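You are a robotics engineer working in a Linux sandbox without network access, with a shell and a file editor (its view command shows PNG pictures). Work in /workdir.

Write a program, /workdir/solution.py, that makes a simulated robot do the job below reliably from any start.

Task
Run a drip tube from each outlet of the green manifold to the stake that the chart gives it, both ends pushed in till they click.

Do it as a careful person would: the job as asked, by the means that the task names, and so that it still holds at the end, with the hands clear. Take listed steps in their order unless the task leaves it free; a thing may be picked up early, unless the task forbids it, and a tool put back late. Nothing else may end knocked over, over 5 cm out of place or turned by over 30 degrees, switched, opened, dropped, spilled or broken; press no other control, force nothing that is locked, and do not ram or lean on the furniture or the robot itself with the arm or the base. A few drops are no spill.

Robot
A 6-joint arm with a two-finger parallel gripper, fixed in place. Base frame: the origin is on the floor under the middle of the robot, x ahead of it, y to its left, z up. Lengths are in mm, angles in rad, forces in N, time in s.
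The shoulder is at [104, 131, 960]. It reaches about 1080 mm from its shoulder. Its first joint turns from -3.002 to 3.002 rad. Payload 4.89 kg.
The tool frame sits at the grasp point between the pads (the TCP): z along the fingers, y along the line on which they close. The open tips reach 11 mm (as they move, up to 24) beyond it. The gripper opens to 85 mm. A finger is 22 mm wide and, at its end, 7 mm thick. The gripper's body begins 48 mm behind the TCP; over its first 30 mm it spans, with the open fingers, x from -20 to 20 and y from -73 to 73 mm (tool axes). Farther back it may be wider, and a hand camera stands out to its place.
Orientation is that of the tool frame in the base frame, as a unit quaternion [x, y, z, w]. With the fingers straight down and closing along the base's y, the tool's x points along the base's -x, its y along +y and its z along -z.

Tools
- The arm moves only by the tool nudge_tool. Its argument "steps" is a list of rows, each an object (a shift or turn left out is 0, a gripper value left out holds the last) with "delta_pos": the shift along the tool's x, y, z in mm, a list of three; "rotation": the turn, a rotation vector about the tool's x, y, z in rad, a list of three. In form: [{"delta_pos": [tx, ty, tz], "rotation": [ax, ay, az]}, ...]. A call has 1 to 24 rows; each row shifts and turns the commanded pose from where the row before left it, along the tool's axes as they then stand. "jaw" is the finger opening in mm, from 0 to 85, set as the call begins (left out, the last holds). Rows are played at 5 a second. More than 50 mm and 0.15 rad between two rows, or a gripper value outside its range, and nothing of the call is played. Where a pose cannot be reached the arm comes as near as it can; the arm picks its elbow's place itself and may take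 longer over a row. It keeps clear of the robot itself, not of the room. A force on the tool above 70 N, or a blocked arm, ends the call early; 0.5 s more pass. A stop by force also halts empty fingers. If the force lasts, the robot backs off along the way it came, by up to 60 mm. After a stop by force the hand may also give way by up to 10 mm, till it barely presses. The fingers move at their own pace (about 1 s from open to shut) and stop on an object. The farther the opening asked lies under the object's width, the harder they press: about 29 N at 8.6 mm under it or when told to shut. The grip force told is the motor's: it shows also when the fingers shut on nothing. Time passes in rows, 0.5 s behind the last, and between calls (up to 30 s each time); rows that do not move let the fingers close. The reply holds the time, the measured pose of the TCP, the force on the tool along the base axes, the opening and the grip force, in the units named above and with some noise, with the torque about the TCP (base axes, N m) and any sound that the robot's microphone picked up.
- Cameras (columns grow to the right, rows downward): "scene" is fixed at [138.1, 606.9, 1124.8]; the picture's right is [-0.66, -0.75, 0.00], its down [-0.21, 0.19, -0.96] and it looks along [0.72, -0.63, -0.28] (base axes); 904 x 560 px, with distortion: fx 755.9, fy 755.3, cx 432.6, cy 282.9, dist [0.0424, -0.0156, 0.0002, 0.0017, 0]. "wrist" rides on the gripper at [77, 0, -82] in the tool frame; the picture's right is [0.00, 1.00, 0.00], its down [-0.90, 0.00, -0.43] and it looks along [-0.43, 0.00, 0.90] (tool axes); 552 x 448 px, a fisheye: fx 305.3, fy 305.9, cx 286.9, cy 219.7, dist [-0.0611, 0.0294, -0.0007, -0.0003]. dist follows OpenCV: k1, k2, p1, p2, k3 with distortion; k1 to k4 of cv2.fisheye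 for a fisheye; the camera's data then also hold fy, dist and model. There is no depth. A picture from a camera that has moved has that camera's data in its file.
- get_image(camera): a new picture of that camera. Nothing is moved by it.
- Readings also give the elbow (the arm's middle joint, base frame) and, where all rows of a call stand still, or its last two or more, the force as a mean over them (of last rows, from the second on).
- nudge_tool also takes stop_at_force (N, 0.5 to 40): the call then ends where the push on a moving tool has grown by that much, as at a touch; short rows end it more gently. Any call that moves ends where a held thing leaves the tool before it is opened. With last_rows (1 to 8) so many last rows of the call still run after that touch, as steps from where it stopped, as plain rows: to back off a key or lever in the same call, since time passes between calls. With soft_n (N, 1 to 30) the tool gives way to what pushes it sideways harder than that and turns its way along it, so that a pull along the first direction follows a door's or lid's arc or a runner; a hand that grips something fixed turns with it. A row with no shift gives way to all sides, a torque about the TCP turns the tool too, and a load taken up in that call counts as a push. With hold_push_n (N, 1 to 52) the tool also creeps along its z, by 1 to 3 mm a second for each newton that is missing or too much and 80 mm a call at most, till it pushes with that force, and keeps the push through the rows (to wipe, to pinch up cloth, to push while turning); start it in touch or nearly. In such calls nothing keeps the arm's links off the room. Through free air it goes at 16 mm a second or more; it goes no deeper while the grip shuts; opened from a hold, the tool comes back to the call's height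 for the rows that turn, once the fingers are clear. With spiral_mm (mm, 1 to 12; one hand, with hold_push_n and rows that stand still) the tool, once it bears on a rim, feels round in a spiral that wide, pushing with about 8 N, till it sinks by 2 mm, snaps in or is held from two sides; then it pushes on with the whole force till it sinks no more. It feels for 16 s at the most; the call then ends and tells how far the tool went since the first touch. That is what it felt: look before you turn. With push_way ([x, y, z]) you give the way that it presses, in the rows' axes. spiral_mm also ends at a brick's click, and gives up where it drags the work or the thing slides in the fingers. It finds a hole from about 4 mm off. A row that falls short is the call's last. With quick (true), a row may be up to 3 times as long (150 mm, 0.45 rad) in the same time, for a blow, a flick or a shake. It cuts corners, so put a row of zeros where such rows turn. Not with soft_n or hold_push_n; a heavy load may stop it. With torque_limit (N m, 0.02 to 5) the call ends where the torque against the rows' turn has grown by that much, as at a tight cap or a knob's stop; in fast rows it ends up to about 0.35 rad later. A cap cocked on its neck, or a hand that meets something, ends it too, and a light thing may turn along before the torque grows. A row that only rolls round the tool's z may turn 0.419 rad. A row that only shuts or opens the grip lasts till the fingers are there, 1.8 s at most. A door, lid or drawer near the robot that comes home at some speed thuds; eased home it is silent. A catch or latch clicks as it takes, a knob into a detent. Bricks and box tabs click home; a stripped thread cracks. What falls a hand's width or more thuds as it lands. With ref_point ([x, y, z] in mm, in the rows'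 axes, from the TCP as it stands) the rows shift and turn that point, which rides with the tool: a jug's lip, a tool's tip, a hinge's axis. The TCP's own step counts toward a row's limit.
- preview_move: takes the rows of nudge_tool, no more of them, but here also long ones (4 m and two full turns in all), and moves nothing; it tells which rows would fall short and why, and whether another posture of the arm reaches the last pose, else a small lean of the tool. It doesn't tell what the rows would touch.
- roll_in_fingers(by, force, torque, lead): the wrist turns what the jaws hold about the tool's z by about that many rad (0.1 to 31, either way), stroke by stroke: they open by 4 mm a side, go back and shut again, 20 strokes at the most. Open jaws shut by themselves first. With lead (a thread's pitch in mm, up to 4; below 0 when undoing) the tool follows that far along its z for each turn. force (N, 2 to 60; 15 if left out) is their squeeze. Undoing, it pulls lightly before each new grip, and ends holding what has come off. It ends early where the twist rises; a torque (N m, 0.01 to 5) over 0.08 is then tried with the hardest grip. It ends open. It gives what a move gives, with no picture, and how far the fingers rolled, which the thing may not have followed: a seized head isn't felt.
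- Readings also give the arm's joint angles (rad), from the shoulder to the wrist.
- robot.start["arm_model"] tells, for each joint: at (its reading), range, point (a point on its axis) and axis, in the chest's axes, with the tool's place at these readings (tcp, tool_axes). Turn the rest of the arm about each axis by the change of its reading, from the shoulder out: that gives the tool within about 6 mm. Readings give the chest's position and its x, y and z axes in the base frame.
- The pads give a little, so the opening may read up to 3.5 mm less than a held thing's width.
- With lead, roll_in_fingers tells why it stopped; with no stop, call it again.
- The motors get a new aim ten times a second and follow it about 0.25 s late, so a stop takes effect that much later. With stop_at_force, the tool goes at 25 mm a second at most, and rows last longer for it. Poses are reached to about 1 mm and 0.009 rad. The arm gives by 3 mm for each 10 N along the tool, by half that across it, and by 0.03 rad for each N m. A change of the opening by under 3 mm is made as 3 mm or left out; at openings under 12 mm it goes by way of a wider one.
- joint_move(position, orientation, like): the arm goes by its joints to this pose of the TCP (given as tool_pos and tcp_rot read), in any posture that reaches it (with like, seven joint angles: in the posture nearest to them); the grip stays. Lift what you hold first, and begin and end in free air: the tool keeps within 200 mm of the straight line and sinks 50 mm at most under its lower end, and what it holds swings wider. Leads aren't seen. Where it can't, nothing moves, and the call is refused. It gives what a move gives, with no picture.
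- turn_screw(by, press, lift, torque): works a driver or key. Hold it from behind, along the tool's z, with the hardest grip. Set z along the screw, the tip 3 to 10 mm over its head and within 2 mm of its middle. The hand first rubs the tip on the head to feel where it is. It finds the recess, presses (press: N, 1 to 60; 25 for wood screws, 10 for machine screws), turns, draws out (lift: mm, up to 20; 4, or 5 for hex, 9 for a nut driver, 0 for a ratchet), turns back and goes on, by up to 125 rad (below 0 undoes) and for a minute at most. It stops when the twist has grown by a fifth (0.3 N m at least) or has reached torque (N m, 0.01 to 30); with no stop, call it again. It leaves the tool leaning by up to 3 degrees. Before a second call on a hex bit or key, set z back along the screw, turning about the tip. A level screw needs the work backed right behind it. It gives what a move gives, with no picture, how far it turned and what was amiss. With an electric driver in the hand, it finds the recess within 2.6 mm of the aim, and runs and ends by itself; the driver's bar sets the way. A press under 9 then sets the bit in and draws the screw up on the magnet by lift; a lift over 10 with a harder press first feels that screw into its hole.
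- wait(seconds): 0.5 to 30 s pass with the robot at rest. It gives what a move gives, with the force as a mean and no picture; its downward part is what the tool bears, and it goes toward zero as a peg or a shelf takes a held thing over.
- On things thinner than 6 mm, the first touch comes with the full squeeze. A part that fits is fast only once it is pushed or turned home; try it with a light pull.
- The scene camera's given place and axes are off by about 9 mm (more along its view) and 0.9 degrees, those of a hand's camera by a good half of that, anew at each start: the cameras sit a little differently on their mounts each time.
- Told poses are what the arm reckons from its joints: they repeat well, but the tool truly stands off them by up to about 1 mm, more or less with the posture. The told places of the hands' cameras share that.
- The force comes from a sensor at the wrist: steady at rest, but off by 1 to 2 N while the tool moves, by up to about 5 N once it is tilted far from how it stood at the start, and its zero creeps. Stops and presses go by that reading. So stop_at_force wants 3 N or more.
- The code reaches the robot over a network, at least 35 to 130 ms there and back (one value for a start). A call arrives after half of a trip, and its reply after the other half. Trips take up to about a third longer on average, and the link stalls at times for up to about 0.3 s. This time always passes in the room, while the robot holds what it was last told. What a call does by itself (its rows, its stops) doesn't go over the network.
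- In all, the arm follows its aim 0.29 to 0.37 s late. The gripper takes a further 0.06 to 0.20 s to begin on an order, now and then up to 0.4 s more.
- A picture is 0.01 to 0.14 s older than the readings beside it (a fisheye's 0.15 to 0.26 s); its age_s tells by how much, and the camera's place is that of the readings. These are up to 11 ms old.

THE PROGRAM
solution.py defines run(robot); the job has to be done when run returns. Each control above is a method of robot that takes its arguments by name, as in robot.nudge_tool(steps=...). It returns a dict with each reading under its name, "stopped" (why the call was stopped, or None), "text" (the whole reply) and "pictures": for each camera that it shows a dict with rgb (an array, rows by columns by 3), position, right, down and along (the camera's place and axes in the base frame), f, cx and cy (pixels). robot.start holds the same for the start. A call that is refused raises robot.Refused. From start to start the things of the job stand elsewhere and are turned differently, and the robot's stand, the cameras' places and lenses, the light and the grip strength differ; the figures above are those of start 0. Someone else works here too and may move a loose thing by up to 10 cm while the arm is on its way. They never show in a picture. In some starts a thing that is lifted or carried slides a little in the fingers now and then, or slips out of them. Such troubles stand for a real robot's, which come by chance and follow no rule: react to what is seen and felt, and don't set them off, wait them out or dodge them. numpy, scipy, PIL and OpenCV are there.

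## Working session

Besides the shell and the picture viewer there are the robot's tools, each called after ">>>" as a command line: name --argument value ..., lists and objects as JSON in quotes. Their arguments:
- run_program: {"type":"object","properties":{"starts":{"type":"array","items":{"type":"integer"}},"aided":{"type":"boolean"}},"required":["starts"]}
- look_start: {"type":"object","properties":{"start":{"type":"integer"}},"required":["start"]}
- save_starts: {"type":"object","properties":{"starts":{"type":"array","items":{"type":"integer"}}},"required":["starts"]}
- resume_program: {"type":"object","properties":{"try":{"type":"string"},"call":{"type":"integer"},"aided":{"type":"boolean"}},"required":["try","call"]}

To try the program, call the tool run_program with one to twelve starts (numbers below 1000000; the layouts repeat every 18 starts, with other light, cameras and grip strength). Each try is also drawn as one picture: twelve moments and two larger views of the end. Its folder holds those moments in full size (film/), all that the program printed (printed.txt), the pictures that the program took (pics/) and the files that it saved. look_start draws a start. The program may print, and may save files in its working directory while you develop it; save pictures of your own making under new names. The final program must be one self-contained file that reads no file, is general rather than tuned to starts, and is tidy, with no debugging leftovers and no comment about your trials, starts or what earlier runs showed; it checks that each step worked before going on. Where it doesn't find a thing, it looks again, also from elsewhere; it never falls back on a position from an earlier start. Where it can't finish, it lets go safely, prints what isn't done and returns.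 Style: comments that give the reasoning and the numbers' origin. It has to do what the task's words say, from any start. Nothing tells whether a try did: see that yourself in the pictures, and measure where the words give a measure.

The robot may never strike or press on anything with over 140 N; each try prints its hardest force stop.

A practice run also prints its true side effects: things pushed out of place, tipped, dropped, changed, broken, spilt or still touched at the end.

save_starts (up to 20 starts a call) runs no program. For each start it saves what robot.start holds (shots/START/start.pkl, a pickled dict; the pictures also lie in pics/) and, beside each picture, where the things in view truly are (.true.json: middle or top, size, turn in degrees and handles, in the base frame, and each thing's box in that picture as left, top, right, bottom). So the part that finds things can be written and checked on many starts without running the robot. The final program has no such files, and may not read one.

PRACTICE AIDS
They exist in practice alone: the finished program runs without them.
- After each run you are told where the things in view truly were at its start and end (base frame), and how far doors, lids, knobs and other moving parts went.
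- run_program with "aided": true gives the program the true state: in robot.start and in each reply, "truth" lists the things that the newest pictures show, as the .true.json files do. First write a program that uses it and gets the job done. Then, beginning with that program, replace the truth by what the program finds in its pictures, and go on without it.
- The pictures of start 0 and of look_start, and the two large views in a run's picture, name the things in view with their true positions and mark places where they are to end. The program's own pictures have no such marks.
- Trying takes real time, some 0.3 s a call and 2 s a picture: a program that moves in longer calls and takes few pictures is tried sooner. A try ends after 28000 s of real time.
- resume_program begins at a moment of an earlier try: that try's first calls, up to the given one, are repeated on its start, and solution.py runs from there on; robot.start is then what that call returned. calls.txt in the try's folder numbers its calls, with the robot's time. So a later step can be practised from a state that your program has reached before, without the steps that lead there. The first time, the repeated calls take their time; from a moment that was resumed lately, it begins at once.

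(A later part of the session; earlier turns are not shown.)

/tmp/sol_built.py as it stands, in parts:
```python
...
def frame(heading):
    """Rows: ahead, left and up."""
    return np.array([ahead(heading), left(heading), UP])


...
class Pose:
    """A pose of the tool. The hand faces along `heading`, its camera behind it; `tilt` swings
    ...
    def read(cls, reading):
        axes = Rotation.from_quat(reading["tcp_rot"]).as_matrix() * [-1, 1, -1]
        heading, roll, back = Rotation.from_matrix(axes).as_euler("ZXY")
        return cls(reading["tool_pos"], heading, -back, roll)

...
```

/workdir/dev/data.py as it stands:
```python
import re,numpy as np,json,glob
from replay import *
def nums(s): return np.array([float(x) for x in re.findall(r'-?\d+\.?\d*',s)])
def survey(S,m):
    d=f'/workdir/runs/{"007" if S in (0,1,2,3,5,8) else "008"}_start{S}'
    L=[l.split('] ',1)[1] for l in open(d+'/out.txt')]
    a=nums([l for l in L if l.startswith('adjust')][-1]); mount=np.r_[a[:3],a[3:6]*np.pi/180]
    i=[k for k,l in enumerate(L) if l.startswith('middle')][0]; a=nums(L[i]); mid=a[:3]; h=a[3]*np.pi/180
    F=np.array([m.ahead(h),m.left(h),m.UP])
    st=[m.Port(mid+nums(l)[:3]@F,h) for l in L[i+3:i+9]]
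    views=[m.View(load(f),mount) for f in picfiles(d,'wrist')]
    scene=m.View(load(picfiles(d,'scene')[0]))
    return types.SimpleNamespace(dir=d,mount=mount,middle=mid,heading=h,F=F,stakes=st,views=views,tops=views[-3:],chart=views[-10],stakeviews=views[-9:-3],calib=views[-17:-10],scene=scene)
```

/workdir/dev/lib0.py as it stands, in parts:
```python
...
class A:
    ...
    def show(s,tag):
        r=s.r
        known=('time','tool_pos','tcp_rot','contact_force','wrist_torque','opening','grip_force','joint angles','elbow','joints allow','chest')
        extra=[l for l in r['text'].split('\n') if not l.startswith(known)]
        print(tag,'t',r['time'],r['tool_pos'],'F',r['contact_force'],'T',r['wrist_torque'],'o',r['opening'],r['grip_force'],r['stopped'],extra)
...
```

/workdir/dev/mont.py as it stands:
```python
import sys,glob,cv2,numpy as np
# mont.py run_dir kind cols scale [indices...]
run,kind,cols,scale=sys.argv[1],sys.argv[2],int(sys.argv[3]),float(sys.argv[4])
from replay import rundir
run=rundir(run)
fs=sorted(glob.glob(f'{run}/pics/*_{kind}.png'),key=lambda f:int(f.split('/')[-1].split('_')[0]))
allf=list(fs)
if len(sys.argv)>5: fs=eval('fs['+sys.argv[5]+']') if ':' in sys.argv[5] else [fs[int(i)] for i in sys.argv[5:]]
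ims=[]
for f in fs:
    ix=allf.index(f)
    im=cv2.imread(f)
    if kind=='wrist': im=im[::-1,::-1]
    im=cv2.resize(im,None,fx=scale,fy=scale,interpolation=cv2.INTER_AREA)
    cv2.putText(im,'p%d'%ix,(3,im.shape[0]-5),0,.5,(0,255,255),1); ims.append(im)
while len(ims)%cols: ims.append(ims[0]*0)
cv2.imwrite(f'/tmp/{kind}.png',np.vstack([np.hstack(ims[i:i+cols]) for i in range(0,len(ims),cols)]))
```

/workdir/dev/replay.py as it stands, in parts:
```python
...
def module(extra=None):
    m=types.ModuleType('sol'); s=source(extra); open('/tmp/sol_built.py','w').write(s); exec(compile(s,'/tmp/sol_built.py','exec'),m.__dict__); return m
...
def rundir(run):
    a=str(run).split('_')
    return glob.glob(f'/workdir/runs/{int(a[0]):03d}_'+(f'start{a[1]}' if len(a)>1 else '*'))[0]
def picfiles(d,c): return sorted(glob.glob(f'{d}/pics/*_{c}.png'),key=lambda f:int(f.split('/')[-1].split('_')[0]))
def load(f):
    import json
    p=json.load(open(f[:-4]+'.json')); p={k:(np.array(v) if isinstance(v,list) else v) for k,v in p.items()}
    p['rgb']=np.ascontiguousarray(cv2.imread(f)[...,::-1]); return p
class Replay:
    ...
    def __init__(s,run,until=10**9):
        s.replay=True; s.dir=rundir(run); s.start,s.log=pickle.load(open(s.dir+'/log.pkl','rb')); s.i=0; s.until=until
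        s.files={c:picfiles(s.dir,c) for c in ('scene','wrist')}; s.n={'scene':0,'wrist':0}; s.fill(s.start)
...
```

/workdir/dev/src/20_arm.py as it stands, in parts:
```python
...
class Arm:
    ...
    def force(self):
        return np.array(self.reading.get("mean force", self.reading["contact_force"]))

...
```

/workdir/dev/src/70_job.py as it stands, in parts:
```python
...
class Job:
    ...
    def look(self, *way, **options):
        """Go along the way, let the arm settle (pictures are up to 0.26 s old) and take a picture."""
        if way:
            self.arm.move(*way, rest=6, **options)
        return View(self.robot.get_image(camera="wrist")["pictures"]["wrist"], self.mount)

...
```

```bash
cd /workdir; for s in 0 2; do echo == $s; grep -v -e ' map ' -e adjust -e 'rows seen' -e 'glide' runs/011_start$s/out.txt | sed 's/array//g' | cut -c1-175; done
```

```text
== 0
[c32 p16 52s] [911.31  43.35 776.11] 2.060470779803766 [([ 43.2, 334.1, 101.8]), ([ 34.1, 262.6, 101.9]), ([ 25.2, 191.1, 101.9]), ([ -16.7, -194. ,  102. ]), ([ -25.4, -265.5
[c42 p21 68s] A [-59.12 264.4    6.99] 8.479611943547336
[c46 p23 77s] inspect [-58.9  264.22   6.46] -1.1 0.95 [ 0.22 -0.17 -0.53]
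[c52 p23 89s] take True 0.6 12.8 [-0.03 -0.07  0.77] [-0.82 -0.97  0.41] 4
[c64 p26 112s] NO HOLE
[c75 p27 126s] plug outlet 1 snap 16.0 (([ 4.3, -0.1, -1.2]), ([-3.4, -1. , -2.8])) (([11.8, -0.3, -1. ]), ([-12.1,  -1.4,   1.4])) [(4.3, -3.4), (6.7, -6.3), (7.4, -7.9), (7.
[c90 p33 147s] B [-231.46  414.19    8.88] [-16.46 -15.84   2.88] 87 30.04758780347093
[c94 p35 158s] inspect [-230.99  414.12    7.99] -2.0 0.93 [ 0.48 -0.05 -0.89]
[c100 p35 169s] take True 0.4 12.8 [0.76 0.13 0.66] [-0.86 -0.69  0.44] 8
[c107 p38 179s] hole [ 0.44 -0.23  0.  ]
[c114 p39 189s] plug yellow snap 12.0 (([ 5.8, -0.1, -0. ]), ([-2.6, -0.7, -0.6])) (([11.5, -0.2,  0. ]), ([-5.2, -1.6, -0.1])) [(5.8, -2.6), (7.8, -5.7), (8.4, -8.5), (10.1, 
[c115 p39 190s] slide (([12.5, -0.1, -0. ]), ([-12.3,  -1.5,   0.4]))
[c129 p45 210s] A [-134.56  284.59    7.59] 13.894520176566397
[c133 p47 221s] inspect [-134.16  284.21    7.67] -1.3 0.94 [ 0.41 -0.36  0.08]
[c139 p47 232s] take False 0.6 12.8 [-0.18 -0.31  0.11] [-1.49  0.06  3.34] 4
[c151 p50 256s] hole [ 0.68 -0.16  0.  ]
[c159 p51 266s] plug outlet 6 snap 13.0 (([ 5.9, -0.3, -0.6]), ([-3.7, -0.3,  0.1])) (([11.8, -0.3, -0.3]), ([-6.4, -0.8,  0.3])) [(5.9, -3.7), (7.7, -7.5), (8.1, -8.7), (9.4,
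[c174 p57 287s] B [-259.86 -405.72   14.61] [-44.86  24.39   8.61] -98 61.54512873916897
[c178 p59 298s] inspect [-258.88 -406.17    7.84] -0.2 0.89 [ 0.99 -0.42 -6.77]
[c184 p59 312s] take True 0.7 12.8 [ 0.58 -0.06  0.94] [-0.33 -0.27  0.53] 4
[c191 p62 321s] NO HOLE
[c199 p63 332s] plug orange snap 13.0 (([ 5.8, -0.1, -0.1]), ([-1.3,  1.8, -0.4])) (([11.7, -0.1, -0.1]), ([-5.6,  1.4,  2.6])) [(5.8, -1.3), (7.9, -6.3), (8.3, -7.0), (10.7, 
[c200 p63 334s] slide (([14.5, -0.9, -0.2]), ([-11.1,  -1. ,   2.4]))
[c214 p69 353s] A [-121.82  381.03    7.69] 13.133035960175205
[c218 p71 364s] inspect [-120.87  380.93    6.9 ] -1.8 0.96 [ 0.96 -0.07 -0.79]
[c224 p71 376s] take True 0.4 12.8 [-0.82 -0.07  1.01] [-0.24 -0.38  0.58] 4
[c236 p74 400s] NO HOLE
[c246 p75 413s] plug outlet 2 snap 15.0 (([ 5.3, -0.1, -0.8]), ([-3.2, -2.1,  0.2])) (([12.6, -0.3, -0.8]), ([-8.8, -0.7,  0.8])) [(5.3, -3.2), (7.5, -5.9), (8.0, -6.4), (8.5,
[c261 p81 434s] B [-231.68  372.09    8.95] [-16.68 -21.91   2.95] 81 30.411911480511442
[c265 p83 445s] inspect [-231.27  372.17    7.98] -3.3 0.93 [ 0.4   0.09 -0.97]
[c271 p83 456s] take True 0.4 12.8 [ 0.6  -0.74  0.9 ] [-0.95 -1.08  0.88] 17
[c278 p86 466s] hole [ 0.77 -0.54  0.  ]
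[c287 p87 477s] plug red snap 14.0 (([ 4.4,  0.1, -0.2]), ([-0.5,  0.1, -0.2])) (([11.7,  0.2, -0.1]), ([-7. , -2.2,  0.5])) [(4.4, -0.5), (7.0, -5.8), (7.9, -7.7), (8.2, -9.1
[c288 p87 479s] slide (([14.9,  1.4, -0.1]), ([-10.4,  -0.3,   0.2]))
[c302 p93 499s] A [-118.39  185.2     7.27] 16.991935496794824
[c306 p95 509s] inspect [-118.27  185.73    8.  ] -1.0 0.87 [0.1  0.53 0.73]
[c312 p95 521s] take True 0.6 12.8 [ 0.25 -0.32  0.94] [-0.97 -0.55  0.57] 4
[c317 p97 527s] TROUBLE the connector slipped out of the fingers
[c328 p102 544s] A [-197.79  253.03    8.02] 22.378765126425627
[c332 p104 556s] inspect [-197.46  252.93    7.81] -1.1 0.91 [ 0.33 -0.08 -0.21]
[c338 p104 568s] take True 0.7 12.8 [-0.52 -1.37  1.  ] [-1.3   0.03  0.62] 4
[c350 p107 592s] NO HOLE
[c360 p108 605s] plug outlet 4 snap 15.0 (([ 3.9, -0.3, -1. ]), ([-4.3,  0.2,  0.7])) (([11.4, -0.1, -1.3]), ([-10.8,  -0.4,   1.4])) [(3.9, -4.3), (6.7, -6.7), (7.2, -8.0), (
[c375 p114 626s] B [-257.38  278.88    8.89] [-42.38 -43.07   2.89] 92 32.707431015828675
[c379 p116 637s] inspect [-257.07  278.8     8.1 ] 1.0 0.9 [ 0.32 -0.07 -0.8 ]
[c385 p116 648s] take False 0.6 12.8 [-0.13 -1.75  0.05] [-0.61  0.15  3.24] 4
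[c392 p119 658s] NO HOLE
[c395 p120 664s] MISSED [(([ 1.3, -0.1, -0.6]), ([-0.2,  0.4, -0.6]))]
[c396 p120 665s] TROUBLE missed the hole
[c408 p125 682s] A [-148.04  188.01    8.79] 21.24883880969203
[c412 p127 694s] inspect [-147.79  188.43    8.2 ] 9.5 0.82 [ 0.23  0.43 -0.59]
[c418 p127 704s] take True 0.8 12.8 [ 0.11 -1.38  2.19] [-1.4  -0.67  1.78] 4
[c430 p130 728s] hole [0.33 0.05 0.  ]
[c433 p131 734s] MISSED [(([ 1.4, -1. , -0.2]), ([-0.6, -0.5, -0.8]))]
[c434 p131 734s] TROUBLE missed the hole
== 2
[c32 p16 53s] [851.41 -40.42 770.6 ] -4.3702308323671275 [([-32.6, 332.7, 101.9]), ([-25.6, 260.9, 101.8]), ([-19. , 189.3, 102.1]), ([ -29.1, -200.1,  101.9]), ([ -19.4, -271
[c42 p21 69s] A [-129.48 -178.13    8.26] 16.75577220524817
[c46 p23 82s] inspect [-129.19 -177.94    7.17] -0.9 0.93 [ 0.3   0.17 -1.09]
[c52 p23 96s] take True 0.6 12.9 [-0.03 -0.06  0.81] [0.23 0.23 0.5 ] 4
[c64 p26 119s] hole [-0.12 -0.04  0.  ]
[c75 p27 133s] plug outlet 1 snap 16.0 (([ 4.6,  0.3, -1.4]), ([-1.6,  0.3,  0.1])) (([12.3,  0. , -1.1]), ([-9.5,  0.1, -1.9])) [(4.6, -1.6), (6.5, -5.7), (7.0, -7.5), (7.4, 
[c90 p33 154s] B [-254.06  407.39    9.89] [-39.06 -22.62   3.89] 94 37.36911793300464
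[c94 p35 169s] inspect [-253.58  407.77    7.85] 0.6 0.92 [ 0.51  0.35 -2.05]
[c100 p35 180s] take True 0.6 12.9 [-0.12  0.14  0.9 ] [ 0.4  -0.12  0.56] 4
[c107 p38 190s] hole [0.11 0.07 0.  ]
[c110 p39 196s] MISSED [(([2.4, 0. , 0.3]), ([ 1.3, -0.4,  0.3]))]
[c111 p39 197s] TROUBLE missed the hole
[c123 p44 214s] A [-151.59 -340.3     7.91] 17.213037534468413
[c127 p46 226s] inspect [-151.73 -340.18    6.78] -1.5 0.94 [-0.12  0.13 -1.13]
[c133 p46 238s] take True 0.5 12.9 [ 0.37 -0.37  1.07] [ 0.03 -0.41  0.95] 4
[c145 p49 261s] hole [0.18 0.23 0.  ]
[c154 p50 273s] plug outlet 6 snap 14.0 (([ 5.1, -0.2, -0.2]), ([-2.6,  0.3,  0.6])) (([11.6,  0. , -0.2]), ([-8.5, -0.6,  0.5])) [(5.1, -2.6), (7.2, -7.2), (7.7, -9.5), (7.9,
[c169 p56 294s] B [-238.48 -424.91    9.57] [-23.48   4.93   3.57] -100 34.19948450033808
[c173 p58 308s] inspect [-238.25 -425.13    7.53] -0.6 0.89 [ 0.22 -0.25 -2.04]
[c179 p58 321s] take False 0.9 12.9 [-0.28 -1.    0.43] [-0.68  0.1   4.21] 4
[c186 p61 331s] hole [ 0.53 -0.93  0.  ]
[c204 p62 350s] plug orange  23.0 (([2.5, 0.9, 0.1]), ([ 0. ,  0.3, -0.6])) (([20.9, -1.7, -0.2]), ([-5. , -1.9,  0.4])) [(2.5, 0.0), (6.0, -9.2), (7.2, -10.1), (7.2, -11.2), 
[c218 p68 370s] A [-220.11 -257.55    8.52] 27.09798801795894
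[c222 p70 383s] inspect [-220.1  -256.95    7.99] 0.0 0.89 [ 0.06  0.6  -0.52]
[c228 p70 394s] take True 0.7 12.9 [-0.14 -0.59  1.12] [-0.01 -0.71  0.23] 4
[c240 p73 418s] hole [ 0.38 -0.52  0.  ]
[c250 p74 431s] plug outlet 2 snap 15.0 (([ 3.9,  0.8, -0. ]), ([-0.4,  0. ,  0. ])) (([11.4,  0.7,  0. ]), ([-10.1,   0.9,   1.4])) [(3.9, -0.4), (6.2, -6.8), (7.1, -9.5), (7
[c265 p80 452s] B [-222.46  387.05    9.18] [-7.46 -6.46  3.18] 88 30.66066243458388
[c269 p82 466s] inspect [-222.06  387.02    8.41] -1.0 0.91 [ 0.4  -0.06 -0.78]
[c275 p82 478s] take True 0.7 12.9 [-0.34  0.51  0.93] [-0.07 -0.05  0.15] 4
[c282 p85 487s] hole [ 0.08 -0.09  0.  ]
[c300 p86 507s] plug red  23.0 (([ 2.8, -0.2,  0.5]), ([0.4, 0.3, 1.6])) (([19.5,  2. , -0. ]), ([-7.8,  3.3,  4.1])) [(2.8, 0.4), (5.8, -7.8), (6.1, -10.5), (6.6, -11.3), (6.
[c314 p92 526s] A [-295.48  403.1     9.56] 47.86187976012333
[c318 p94 541s] inspect [-295.41  403.43    8.26] -3.1 0.87 [ 0.1   0.33 -1.31]
[c324 p94 552s] take True 0.7 12.9 [0.2  0.35 0.98] [ 0.2  -0.19  0.11] 4
[c332 p96 566s] TROUBLE the connector slipped out of the fingers
[c343 p101 583s] A [-136.69  113.68    7.67] 90.54333039664948
[c347 p103 596s] inspect [-136.65  113.71    7.72] -2.1 0.88 [0.04 0.03 0.04]
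[c353 p103 606s] take True 10.4 0.0 [ 1.03  0.04 12.06] [-1.2  -0.74  2.18] 4
[c356 p105 608s] TROUBLE the connector is not in the fingers
[c368 p110 628s] A [-156.57  109.88    7.28] 92.76155986063785
[c372 p112 641s] inspect [-156.52  110.41    6.69] -2.3 0.91 [ 0.1   0.52 -0.58]
[c378 p112 652s] take True 0.6 12.9 [ 0.2  -0.38  0.76] [-0.14 -0.54 -0.01] 4
[c390 p115 676s] hole [0.07 0.09 0.  ]
[c404 p116 692s] plug outlet 3 snap 19.0 (([ 2.7,  0. , -0.1]), ([-0.1,  0.8, -0.4])) (([11.7,  0.2, -0.1]), ([-22.9,   1.7,   5.7])) [(2.7, -0.1), (5.6, -9.7), (6.0, -12.3), 
[c419 p122 714s] B [-247.84 -307.56    8.9 ] [-32.84  14.46   2.9 ] -92 31.766468786302255
[c423 p124 726s] inspect [-248.04 -306.96    8.08] 1.2 0.89 [-0.16  0.61 -0.82]
[c429 p124 737s] take True 0.5 12.9 [-0.01 -0.16  0.89] [ 0.25 -0.41 -0.02] 4
[c436 p127 746s] NO HOLE
[c454 p128 766s] plug white  23.0 (([ 5.4, -0.3, -0.8]), ([-0.3,  0.5,  0. ])) (([21.5,  0.4, -0. ]), ([-4.6,  2.4,  3.5])) [(5.4, -0.3), (7.6, -4.3), (9.1, -2.6), (11.0, -1.1
```

```bash
cd /workdir/dev; python3 mont.py 11_0 scene 4 0.52 1:25
```

```text
(no output)
```

View /tmp/scene.png

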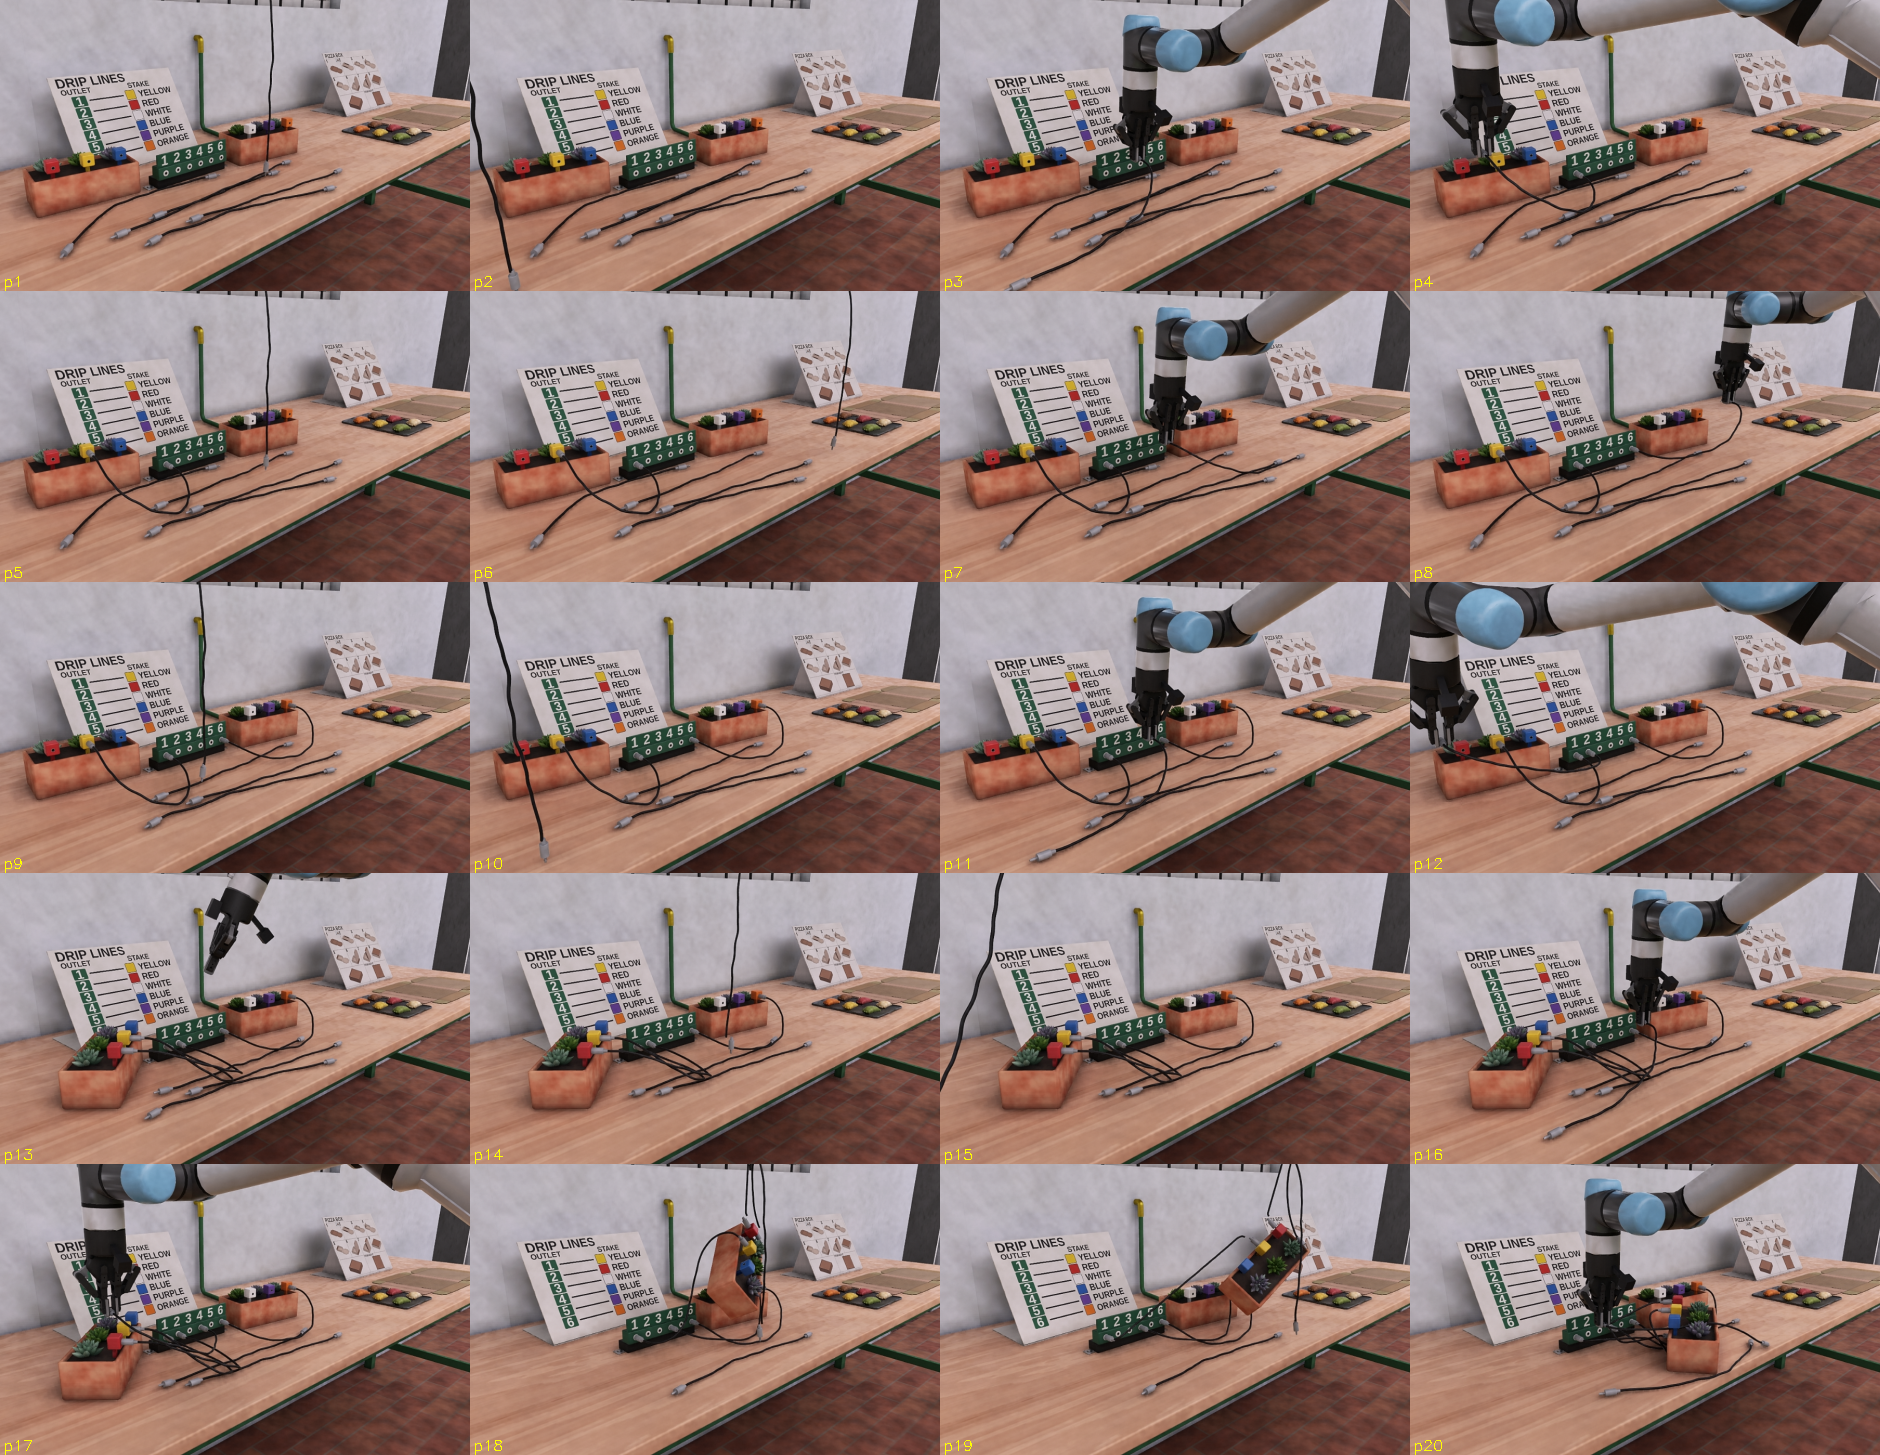

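```bash
cd /workdir; for s in 0 2 9 17; do echo == $s; grep -e ' plug ' -e slide -e TROUBLE -e MISSED runs/011_start$s/out.txt | sed 's/array//g; s/[(),]//g; s/  */ /g' | cut -c1-260; done; grep glide runs/011_start0/out.txt | sed -n '8p;13p;18,20p'
```

```text
== 0
[c75 p27 126s] plug outlet 1 snap 16.0 [ 4.3 -0.1 -1.2] [-3.4 -1. -2.8] [11.8 -0.3 -1. ] [-12.1 -1.4 1.4] [4.3 -3.4 6.7 -6.3 7.4 -7.9 7.7 -9.5 8.4 -11.1 9.1 -12.6 9.6 -12.7 10.4 -13.2 11.8 -12.1]
[c114 p39 189s] plug yellow snap 12.0 [ 5.8 -0.1 -0. ] [-2.6 -0.7 -0.6] [11.5 -0.2 0. ] [-5.2 -1.6 -0.1] [5.8 -2.6 7.8 -5.7 8.4 -8.5 10.1 -4.9 11.5 -5.2]
[c115 p39 190s] slide [12.5 -0.1 -0. ] [-12.3 -1.5 0.4]
[c159 p51 266s] plug outlet 6 snap 13.0 [ 5.9 -0.3 -0.6] [-3.7 -0.3 0.1] [11.8 -0.3 -0.3] [-6.4 -0.8 0.3] [5.9 -3.7 7.7 -7.5 8.1 -8.7 9.4 -7.5 10.7 -6.6 11.8 -6.4]
[c199 p63 332s] plug orange snap 13.0 [ 5.8 -0.1 -0.1] [-1.3 1.8 -0.4] [11.7 -0.1 -0.1] [-5.6 1.4 2.6] [5.8 -1.3 7.9 -6.3 8.3 -7.0 10.7 -5.6 10.7 -5.5 11.7 -5.6]
[c200 p63 334s] slide [14.5 -0.9 -0.2] [-11.1 -1. 2.4]
[c246 p75 413s] plug outlet 2 snap 15.0 [ 5.3 -0.1 -0.8] [-3.2 -2.1 0.2] [12.6 -0.3 -0.8] [-8.8 -0.7 0.8] [5.3 -3.2 7.5 -5.9 8.0 -6.4 8.5 -7.9 9.0 -9.1 10.2 -9.3 11.5 -9.0 12.6 -8.8]
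[c287 p87 477s] plug red snap 14.0 [ 4.4 0.1 -0.2] [-0.5 0.1 -0.2] [11.7 0.2 -0.1] [-7. -2.2 0.5] [4.4 -0.5 7.0 -5.8 7.9 -7.7 8.2 -9.1 8.8 -10.3 11.0 -6.8 11.7 -7.0]
[c288 p87 479s] slide [14.9 1.4 -0.1] [-10.4 -0.3 0.2]
[c317 p97 527s] TROUBLE the connector slipped out of the fingers
[c360 p108 605s] plug outlet 4 snap 15.0 [ 3.9 -0.3 -1. ] [-4.3 0.2 0.7] [11.4 -0.1 -1.3] [-10.8 -0.4 1.4] [3.9 -4.3 6.7 -6.7 7.2 -8.0 7.6 -8.7 8.0 -10.5 9.3 -10.8 9.9 -11.1 11.4 -10.8]
[c395 p120 664s] MISSED [[ 1.3 -0.1 -0.6] [-0.2 0.4 -0.6]]
[c396 p120 665s] TROUBLE missed the hole
[c433 p131 734s] MISSED [[ 1.4 -1. -0.2] [-0.6 -0.5 -0.8]]
[c434 p131 734s] TROUBLE missed the hole
== 2
[c75 p27 133s] plug outlet 1 snap 16.0 [ 4.6 0.3 -1.4] [-1.6 0.3 0.1] [12.3 0. -1.1] [-9.5 0.1 -1.9] [4.6 -1.6 6.5 -5.7 7.0 -7.5 7.4 -8.9 8.0 -11.2 8.5 -11.9 11.0 -9.6 11.1 -9.2 12.3 -9.5]
[c110 p39 196s] MISSED [[2.4 0. 0.3] [ 1.3 -0.4 0.3]]
[c111 p39 197s] TROUBLE missed the hole
[c154 p50 273s] plug outlet 6 snap 14.0 [ 5.1 -0.2 -0.2] [-2.6 0.3 0.6] [11.6 0. -0.2] [-8.5 -0.6 0.5] [5.1 -2.6 7.2 -7.2 7.7 -9.5 7.9 -10.6 10.4 -7.7 10.5 -8.5 11.6 -8.5]
[c204 p62 350s] plug orange 23.0 [2.5 0.9 0.1] [ 0. 0.3 -0.6] [20.9 -1.7 -0.2] [-5. -1.9 0.4] [2.5 0.0 6.0 -9.2 7.2 -10.1 7.2 -11.2 8.4 -10.0 9.1 -10.7 10.2 -10.0 11.2 -12.1 11.8 -10.6 13.1 -11.0 13.8 -10.7 17.1 -3.2 17.9 -4.5 19.5 -4.6 20.1 -4.7 20.9 -5.0]
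[c250 p74 431s] plug outlet 2 snap 15.0 [ 3.9 0.8 -0. ] [-0.4 0. 0. ] [11.4 0.7 0. ] [-10.1 0.9 1.4] [3.9 -0.4 6.2 -6.8 7.1 -9.5 7.4 -10.6 7.7 -11.7 9.8 -10.1 10.5 -10.1 11.4 -10.1]
[c300 p86 507s] plug red 23.0 [ 2.8 -0.2 0.5] [0.4 0.3 1.6] [19.5 2. -0. ] [-7.8 3.3 4.1] [2.8 0.4 5.8 -7.8 6.1 -10.5 6.6 -11.3 6.9 -12.2 8.1 -11.8 9.5 -12.3 9.8 -13.0 11.2 -12.3 12.3 -12.4 13.3 -11.8 13.8 -13.2 14.8 -12.4 18.2 -7.7 18.2 -7.2 19.5 -7.8]
[c332 p96 566s] TROUBLE the connector slipped out of the fingers
[c356 p105 608s] TROUBLE the connector is not in the fingers
[c404 p116 692s] plug outlet 3 snap 19.0 [ 2.7 0. -0.1] [-0.1 0.8 -0.4] [11.7 0.2 -0.1] [-22.9 1.7 5.7] [2.7 -0.1 5.6 -9.7 6.0 -12.3 6.3 -13.9 6.4 -17.8 7.2 -20.6 7.3 -23.0 7.7 -24.2 7.8 -26.1 7.9 -30.3 9.0 -27.9 11.7 -22.9]
[c454 p128 766s] plug white 23.0 [ 5.4 -0.3 -0.8] [-0.3 0.5 0. ] [21.5 0.4 -0. ] [-4.6 2.4 3.5] [5.4 -0.3 7.6 -4.3 9.1 -2.6 11.0 -1.1 11.7 -2.5 12.1 -3.6 13.1 -3.7 14.3 -4.0 15.1 -4.3 16.8 -4.3 16.8 -4.1 18.8 -2.5 19.1 -5.0 20.0 -4.5 21.5 -4.9 21.5 -4.6]
== 9
[c72 p27 135s] plug outlet 1 snap 13.0 [ 5.4 0.1 -0.2] [-2.8 0.4 0. ] [11. -0.1 -0.3] [-7.4 0. -0.3] [5.4 -2.8 7.6 -6.9 7.9 -8.1 9.2 -7.3 10.6 -7.3 11.0 -7.4]
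[c112 p39 204s] plug yellow snap 13.0 [ 5.9 0.1 -0.1] [-2.1 0.9 -0.1] [11.7 0.2 -0.2] [-6. 0.6 1. ] [5.9 -2.1 7.9 -7.7 8.1 -8.3 8.5 -9.7 10.9 -6.2 11.7 -6.0]
[c113 p39 205s] slide [12.9 0.2 -0.3] [-14.8 -0.2 1.9]
[c158 p51 289s] plug outlet 6 snap 14.0 [ 4.9 0.2 -0.7] [-3.1 0.6 -2. ] [11.9 0.1 -0.7] [-10. 0.9 0.5] [4.9 -3.1 7.0 -7.3 7.6 -9.3 8.0 -10.1 9.5 -9.9 10.2 -10.0 11.9 -10.0]
[c199 p63 358s] plug orange snap 14.0 [ 6. 0.3 -0.2] [-2.1 0.6 -0.6] [12.7 0.3 -0.3] [-6.2 0.9 3.2] [6.0 -2.1 7.8 -4.7 8.3 -6.0 9.3 -8.3 10.6 -5.7 11.5 -5.9 12.7 -6.2]
[c200 p63 361s] slide [14.9 -0.5 -0.4] [-11.5 -1.2 3.2]
[c245 p75 443s] plug outlet 2 snap 14.0 [ 5.6 -0. 0.1] [-2.5 -0.8 1.6] [11.9 -0.2 0.1] [-8.7 -1.4 1.4] [5.6 -2.5 7.1 -7.9 7.5 -9.3 7.7 -10.3 8.4 -12.0 10.5 -8.6 11.9 -8.7]
[c280 p87 508s] MISSED [[ 2.1 -0.2 -0.2] [-0.7 -0.1 0.8]]
[c281 p87 508s] TROUBLE missed the hole
[c323 p98 587s] plug outlet 5 snap 13.0 [ 5.5 0.2 -0.1] [-2.4 0.5 -1.1] [11. 0.2 -0.2] [-6.7 0.3 0.1] [5.5 -2.4 6.8 -5.6 7.8 -7.7 8.3 -8.5 9.0 -9.0 11.0 -6.7]
[c358 p110 650s] MISSED [[ 2.2 -0.1 -0.2] [-0.7 0.1 0.1]]
[c359 p110 651s] TROUBLE missed the hole
[c396 p121 724s] MISSED [[1.5 0.1 0.3] [-1. -0. -0.5]]
[c397 p121 726s] TROUBLE missed the hole
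[c434 p132 798s] MISSED [[ 0.7 -0.4 0.3] [-2.1 -0.4 0. ]]
[c435 p132 799s] TROUBLE missed the hole
== 17
[c73 p27 131s] plug outlet 1 snap 14.0 [ 3.4 0.3 -0. ] [-0.2 0.2 -0.9] [11.5 0.4 -0.2] [-10. 1.2 0.7] [3.4 -0.2 6.3 -9.0 6.6 -10.7 7.0 -12.4 7.7 -15.2 7.9 -16.5 11.5 -10.0]
[c108 p39 194s] MISSED [[ 1. 0. -0.1] [-0.4 0.9 0.1]]
[c109 p39 195s] TROUBLE missed the hole
[c146 p50 267s] MISSED [[1.3 0.4 0.1] [-2.8 1.6 1.8]]
[c147 p50 268s] TROUBLE missed the hole
[c183 p61 338s] MISSED [[2.4 1.1 0.2] [-1.2 -0.5 0.6]]
[c184 p61 339s] TROUBLE missed the hole
[c227 p72 418s] plug outlet 5 snap 15.0 [ 3.2 0.3 -0. ] [ 0. 0.9 -0.2] [11. 0.6 0.1] [-11.2 2.7 2.2] [3.2 0.0 6.2 -8.9 6.5 -10.2 7.1 -12.6 7.2 -13.6 7.8 -16.4 8.1 -17.8 11.0 -11.2]
[c268 p84 488s] plug purple snap 14.0 [ 5.1 0.4 -0.1] [ 1. -0.2 -0.7] [11.8 0.7 -0.1] [-6.5 2.7 0.9] [5.1 1.0 6.7 -5.9 7.7 -7.5 8.0 -8.4 8.7 -9.3 10.8 -6.0 11.8 -6.5]
[c269 p84 489s] slide [12.8 0.6 -0.3] [-14.5 4.7 1.6]
[c317 p96 573s] plug outlet 4 snap 17.0 [ 2.8 1.2 -0. ] [ 0.7 1.2 -0.8] [11.5 1.1 -0.2] [-17.7 3.8 3. ] [2.8 0.7 5.7 -9.8 5.6 -10.5 6.2 -14.1 6.6 -17.2 6.6 -17.9 7.3 -20.5 7.4 -22.0 7.7 -23.7 11.5 -17.7]
[c357 p108 639s] plug blue snap 13.0 [ 3.9 0.5 -0.2] [-2.1 0.3 -1.9] [11.2 0.7 -0.3] [-6.8 -0.2 0.6] [3.9 -2.1 6.6 -8.6 6.8 -9.8 7.6 -10.9 8.2 -13.6 11.2 -6.8]
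[c358 p108 641s] slide [12.2 0.4 -0.2] [-17.9 1.2 4.8]
[c403 p120 723s] plug outlet 3 snap 14.0 [4.2 0.2 0.4] [-2. 0.5 0.1] [13. 0.4 0.4] [-7.1 1.1 3. ] [4.2 -2.0 8.0 -6.6 8.5 -9.1 8.9 -10.3 9.3 -11.5 11.9 -6.6 13.0 -7.1]
[c449 p132 796s] plug white snap 19.0 [ 4.2 0.5 -0. ] [-1. -0.4 -1.5] [16.5 1. 0.1] [-11.5 4.4 2.7] [4.2 -1.0 6.4 -6.4 7.4 -10.3 7.9 -12.8 7.9 -14.1 9.3 -13.8 9.8 -14.3 11.5 -13.4 12.4 -14.3 12.6 -15.8 12.7 -18.7 16.5 -11.5]
[c450 p132 798s] slide [17. 1.1 0.5] [-22.9 4.9 4.7]
[c188 p61 319s] glide 12.8 [-0.7  0.2  0.2] snap 0.8
[c316 p97 527s] glide 0.0 [-3.6 -1.4  3.8] snapthud 341.9
[c423 p129 714s] glide 12.8 [  0.3   0.3 -29.7] pop, thud 4.7
[c425 p129 720s] glide 12.8 [  1.1   8.5 -34.7] pop, thud 5.7
[c427 p129 725s] glide 12.8 [-0.9 -6.1  1.3] pop, thud 3.2
```

```bash
cd /workdir/dev; python3 mont.py 11_0 wrist 4 0.8 26 62 74 90 91 95 96 97
```

```text
(no output)
```

View /tmp/wrist.png

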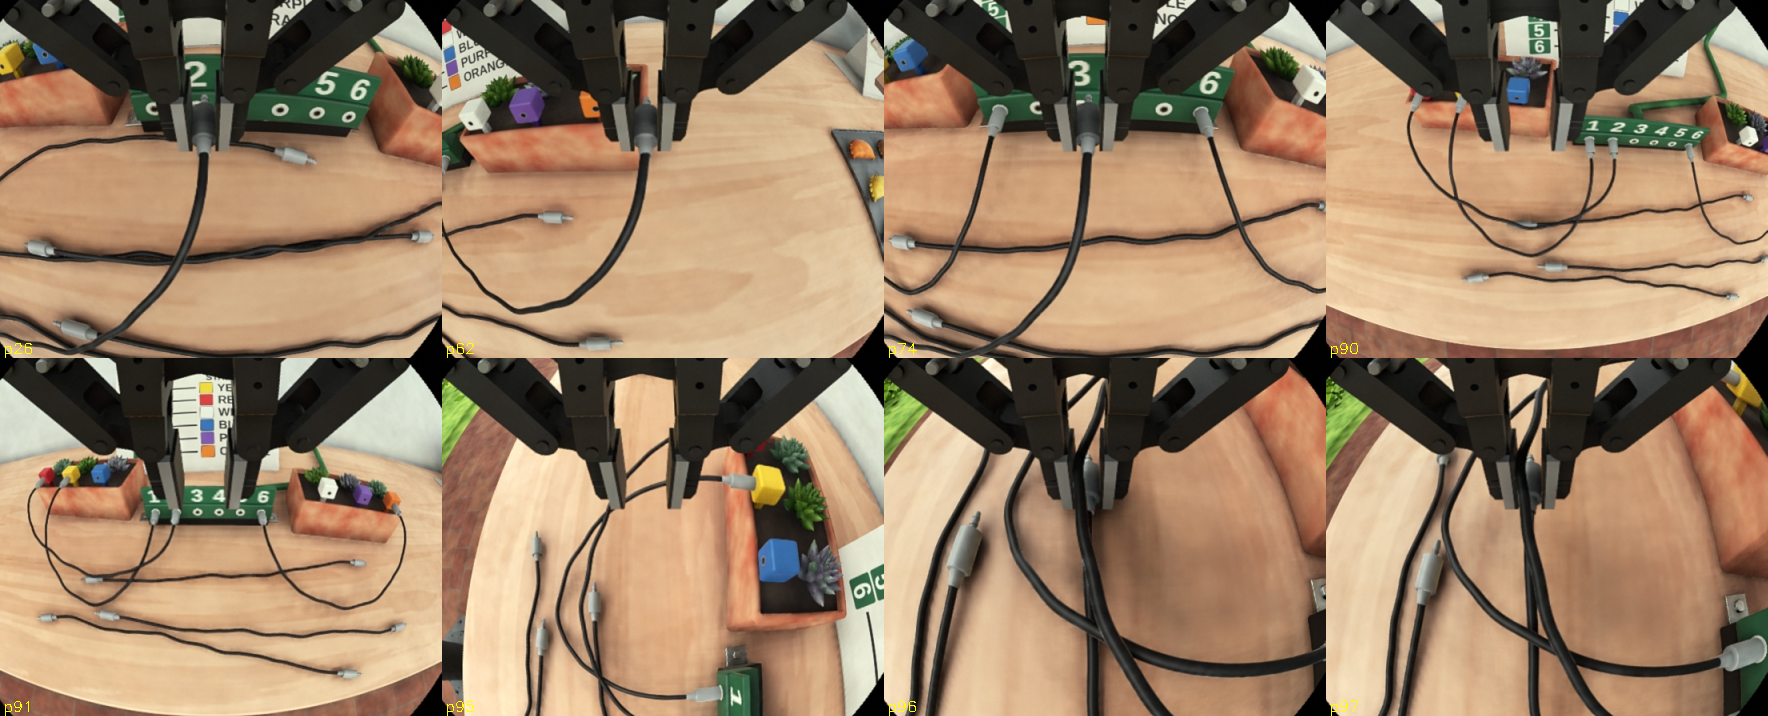

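```bash
cd /workdir/dev; cat > /tmp/t4.py <<'EOF'
import sys,time; sys.path.insert(0,'/workdir/dev')
from data import *
m=module('exp_lay.py')
ims=[]
for S in (0,2,9,17):
    d=rundir(f'11_{S}'); st,log=pickle.load(open(d+'/log.pkl','rb')); fs=picfiles(d,'wrist')
    for l in open(d+'/out.txt'):
        if '] plug' not in l: continue
        c,p,_=nums(l.split(']')[0]).astype(int); name=l.split('plug ')[1][:8]
        i=c-1
        while log[i][0]!='get_image': i-=1
        z=log[i-1][2]; P0=m.Pose.read(z); F=m.frame(P0.heading)
        rs=[r for _,_,r in log[i+1:c]]
        f=np.array([F@(np.array(r['contact_force'])-z['mean force']) for r in rs]); t=np.array([F@(np.array(r['wrist_torque'])-z['wrist_torque']) for r in rs])
        k=f[:,0].argmin(); P=m.Pose.read(rs[k])
        print(S,name,p,'peak',f[k].round(1),'T',t[k].round(2),'ang',np.degrees([P.heading-P0.heading,P.tilt-P0.tilt]).round(1),'pos',(F@(P.position-P0.position)).round(1),'| end',f[-1].round(1),t[-1].round(2), 'h,t',np.degrees([P0.heading,P0.tilt]).round(1))
        im=cv2.resize(cv2.imread(fs[p])[::-1,::-1][95:225,225:305],None,fx=2.2,fy=2.2,interpolation=cv2.INTER_CUBIC)
        cv2.putText(im,f'{S} {-f[k,0]:.0f}N',(3,280),0,.6,(0,255,255),2); ims.append(im)
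while len(ims)%9: ims.append(ims[0]*0)
cv2.imwrite('/tmp/o.png',np.vstack([np.hstack(ims[i:i+9]) for i in range(0,len(ims),9)]))
EOF
python3 /tmp/t4.py
```

```text
0 outlet 1 27 peak [-13.2  -1.2   1.8] T [-0.03  0.29 -0.05] ang [ 0.  -0.7] pos [18.2 -0.4 -1.1] | end [-12.1  -1.4   1.4] [-0.01  0.28 -0.06] h,t [2.1 4.1]
0 yellow s 39 peak [-8.5 -2.3  0.9] T [-0.09  0.01 -0.09] ang [-0.1 -0.3] pos [15.5  0.1  0.7] | end [-5.2 -1.6 -0.1] [-0.14  0.07 -0.07] h,t [-5.2  7.9]
0 outlet 6 51 peak [-8.7 -0.1  0.8] T [-0.1  -0.02 -0.02] ang [ 0.  -0.3] pos [14.9  0.3 -0.7] | end [-6.4 -0.8  0.3] [-0.02  0.09 -0.02] h,t [1.9 4. ]
0 orange s 63 peak [-7.   2.3  2.2] T [-0.03  0.06  0.04] ang [ 0.1 -0.2] pos [15.1  0.3 -0.3] | end [-5.6  1.4  2.6] [ 0.05 -0.05  0.04] h,t [-4.9  3.8]
0 outlet 2 75 peak [-9.3 -1.5  1.6] T [ 0.02  0.15 -0.05] ang [ 0.  -0.5] pos [17.8 -0.3 -1.1] | end [-8.8 -0.7  0.8] [-0.06  0.21 -0.04] h,t [2.1 4.1]
0 red snap 87 peak [-10.3  -1.2   0.5] T [-0.13  0.11 -0.08] ang [-0.2 -0.5] pos [15.4 -0.5 -0.6] | end [-7.  -2.2  0.5] [-0.08 -0.02 -0.06] h,t [-4.9 16.9]
0 outlet 4 108 peak [-11.1   0.7   1.9] T [0.07 0.02 0.02] ang [ 0.1 -0.6] pos [17.4  0.1 -0.8] | end [-10.8  -0.4   1.4] [ 0.03  0.08 -0.01] h,t [2.1 3.7]
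2 outlet 1 27 peak [-11.9  -1.8  -2. ] T [-0.    0.28 -0.06] ang [-0.1 -1. ] pos [15.6 -0.5 -1.3] | end [-9.5  0.1 -1.9] [-0.06  0.26 -0.03] h,t [-4.2  4.2]
2 outlet 6 50 peak [-10.6  -0.1   1.5] T [-0.15  0.12 -0.03] ang [ 0.  -0.6] pos [14.9  0.5 -0.5] | end [-8.5 -0.7  0.5] [-0.09  0.05 -0.03] h,t [-4.5  4.4]
2 orange   62 peak [-12.1   0.1   3.2] T [-0.1   0.07 -0.02] ang [-0.1 -0.5] pos [17.9 -2.2 -1. ] | end [-5.  -1.9  0.4] [-0.05 -0.03  0.04] h,t [3.3 4. ]
2 outlet 2 74 peak [-11.7   1.1   2.2] T [0.02 0.03 0.01] ang [ 0.1 -0.9] pos [14.9 -0.3 -0.6] | end [-10.1   0.9   1.4] [ 0.04 -0.07  0.03] h,t [-4.2  4.4]
2 red  23. 86 peak [-13.1   3.3   4.8] T [-0.09  0.    0.02] ang [ 0.  -0.5] pos [21.4  2.6  0.5] | end [-7.7  3.3  4.1] [-0.   -0.07  0.  ] h,t [1.1 4. ]
2 outlet 3 116 peak [-30.3   1.1   7.8] T [-0.02  0.38 -0.01] ang [ 0.1 -1.4] pos [15.1 -0.1  0.5] | end [-22.9   1.7   5.7] [-0.05  0.31  0.  ] h,t [-4.5  4.1]
2 white  2 128 peak [-5.   2.6  2.9] T [ 0.02 -0.08  0.07] ang [0.2 0. ] pos [26.3  0.7  0.1] | end [-4.6  2.4  3.5] [-0.05 -0.09  0.05] h,t [3.2 3.9]
9 outlet 1 27 peak [-8.1 -0.1  0.4] T [-0.04  0.02 -0.02] ang [ 0.  -0.7] pos [15.3  0.1 -0.1] | end [-7.4  0.  -0.3] [-0.05  0.02 -0.01] h,t [0.4 4.6]
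9 yellow s 39 peak [-9.7 -1.1  1.3] T [-0.07  0.18 -0.05] ang [-0.1 -0.5] pos [15.2 -0.3 -1. ] | end [-6.   0.6  1. ] [-0.08  0.09  0.  ] h,t [0.2 3.9]
9 outlet 6 51 peak [-10.1   1.5  -0.7] T [0.06 0.21 0.03] ang [ 0.2 -0.5] pos [15.3 -0.1 -1.2] | end [-10.    0.9   0.5] [0.01 0.17 0.  ] h,t [0.5 4. ]
9 orange s 63 peak [-8.3  0.5  2.9] T [0.05 0.1  0.  ] ang [ 0.  -0.3] pos [15.9 -0.3 -0.2] | end [-6.2  0.9  3.2] [0.07 0.01 0.02] h,t [2.2 4.1]
9 outlet 2 75 peak [-12.   -2.3   2.4] T [-0.02  0.15 -0.08] ang [-0.1 -0.6] pos [15.5 -0.7 -0.4] | end [-8.7 -1.4  1.4] [ 0.    0.09 -0.04] h,t [0.6 4.1]
9 outlet 5 98 peak [-9.  -0.2  0.6] T [-0.1   0.03 -0.04] ang [ 0.  -0.5] pos [16.3 -0.  -1. ] | end [-6.7  0.3  0.1] [-0.14  0.03 -0.03] h,t [0.5 4.1]
17 outlet 1 27 peak [-16.5   0.1   2.6] T [0.07 0.07 0.03] ang [ 0.1 -0.7] pos [15.   0.7  0.2] | end [-10.    1.2   0.7] [0.1  0.11 0.04] h,t [5.3 4.1]
17 outlet 5 72 peak [-17.8   4.1   4.4] T [-0.02  0.21  0.08] ang [ 0.1 -0.8] pos [15.3  0.5 -0.1] | end [-11.2   2.7   2.2] [0.02 0.23 0.07] h,t [5.4 4.1]
17 purple s 84 peak [-9.3  2.4  0.5] T [0.15 0.06 0.06] ang [ 0.1 -0.5] pos [15.6  0.1 -0.8] | end [-6.5  2.6  0.9] [ 0.07 -0.02  0.05] h,t [5.3 4. ]
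17 outlet 4 96 peak [-23.7   2.8   5.3] T [0.05 0.24 0.07] ang [-0.1 -1.4] pos [15.2  0.2 -0.4] | end [-17.7   3.9   3. ] [0.05 0.17 0.08] h,t [5.5 4.2]
17 blue sna 108 peak [-13.6  -0.    2.4] T [-0.03  0.19 -0.04] ang [ 0.1 -0.7] pos [15.7  0.3 -0.2] | end [-6.8 -0.2  0.6] [ 0.03  0.05 -0.02] h,t [9.6 4. ]
17 outlet 3 120 peak [-11.5   1.2   4.5] T [ 0.09 -0.04  0.04] ang [ 0.3 -0.5] pos [16.3  0.4  0.7] | end [-7.1  1.1  3. ] [ 0.03 -0.07  0.02] h,t [5.3 4.3]
17 white sn 132 peak [-18.7   3.9   5. ] T [0.2  0.17 0.11] ang [ 0.2 -0.8] pos [19.7  0.5  0.3] | end [-11.6   4.4   2.7] [0.23 0.14 0.11] h,t [5.  4.1]
```

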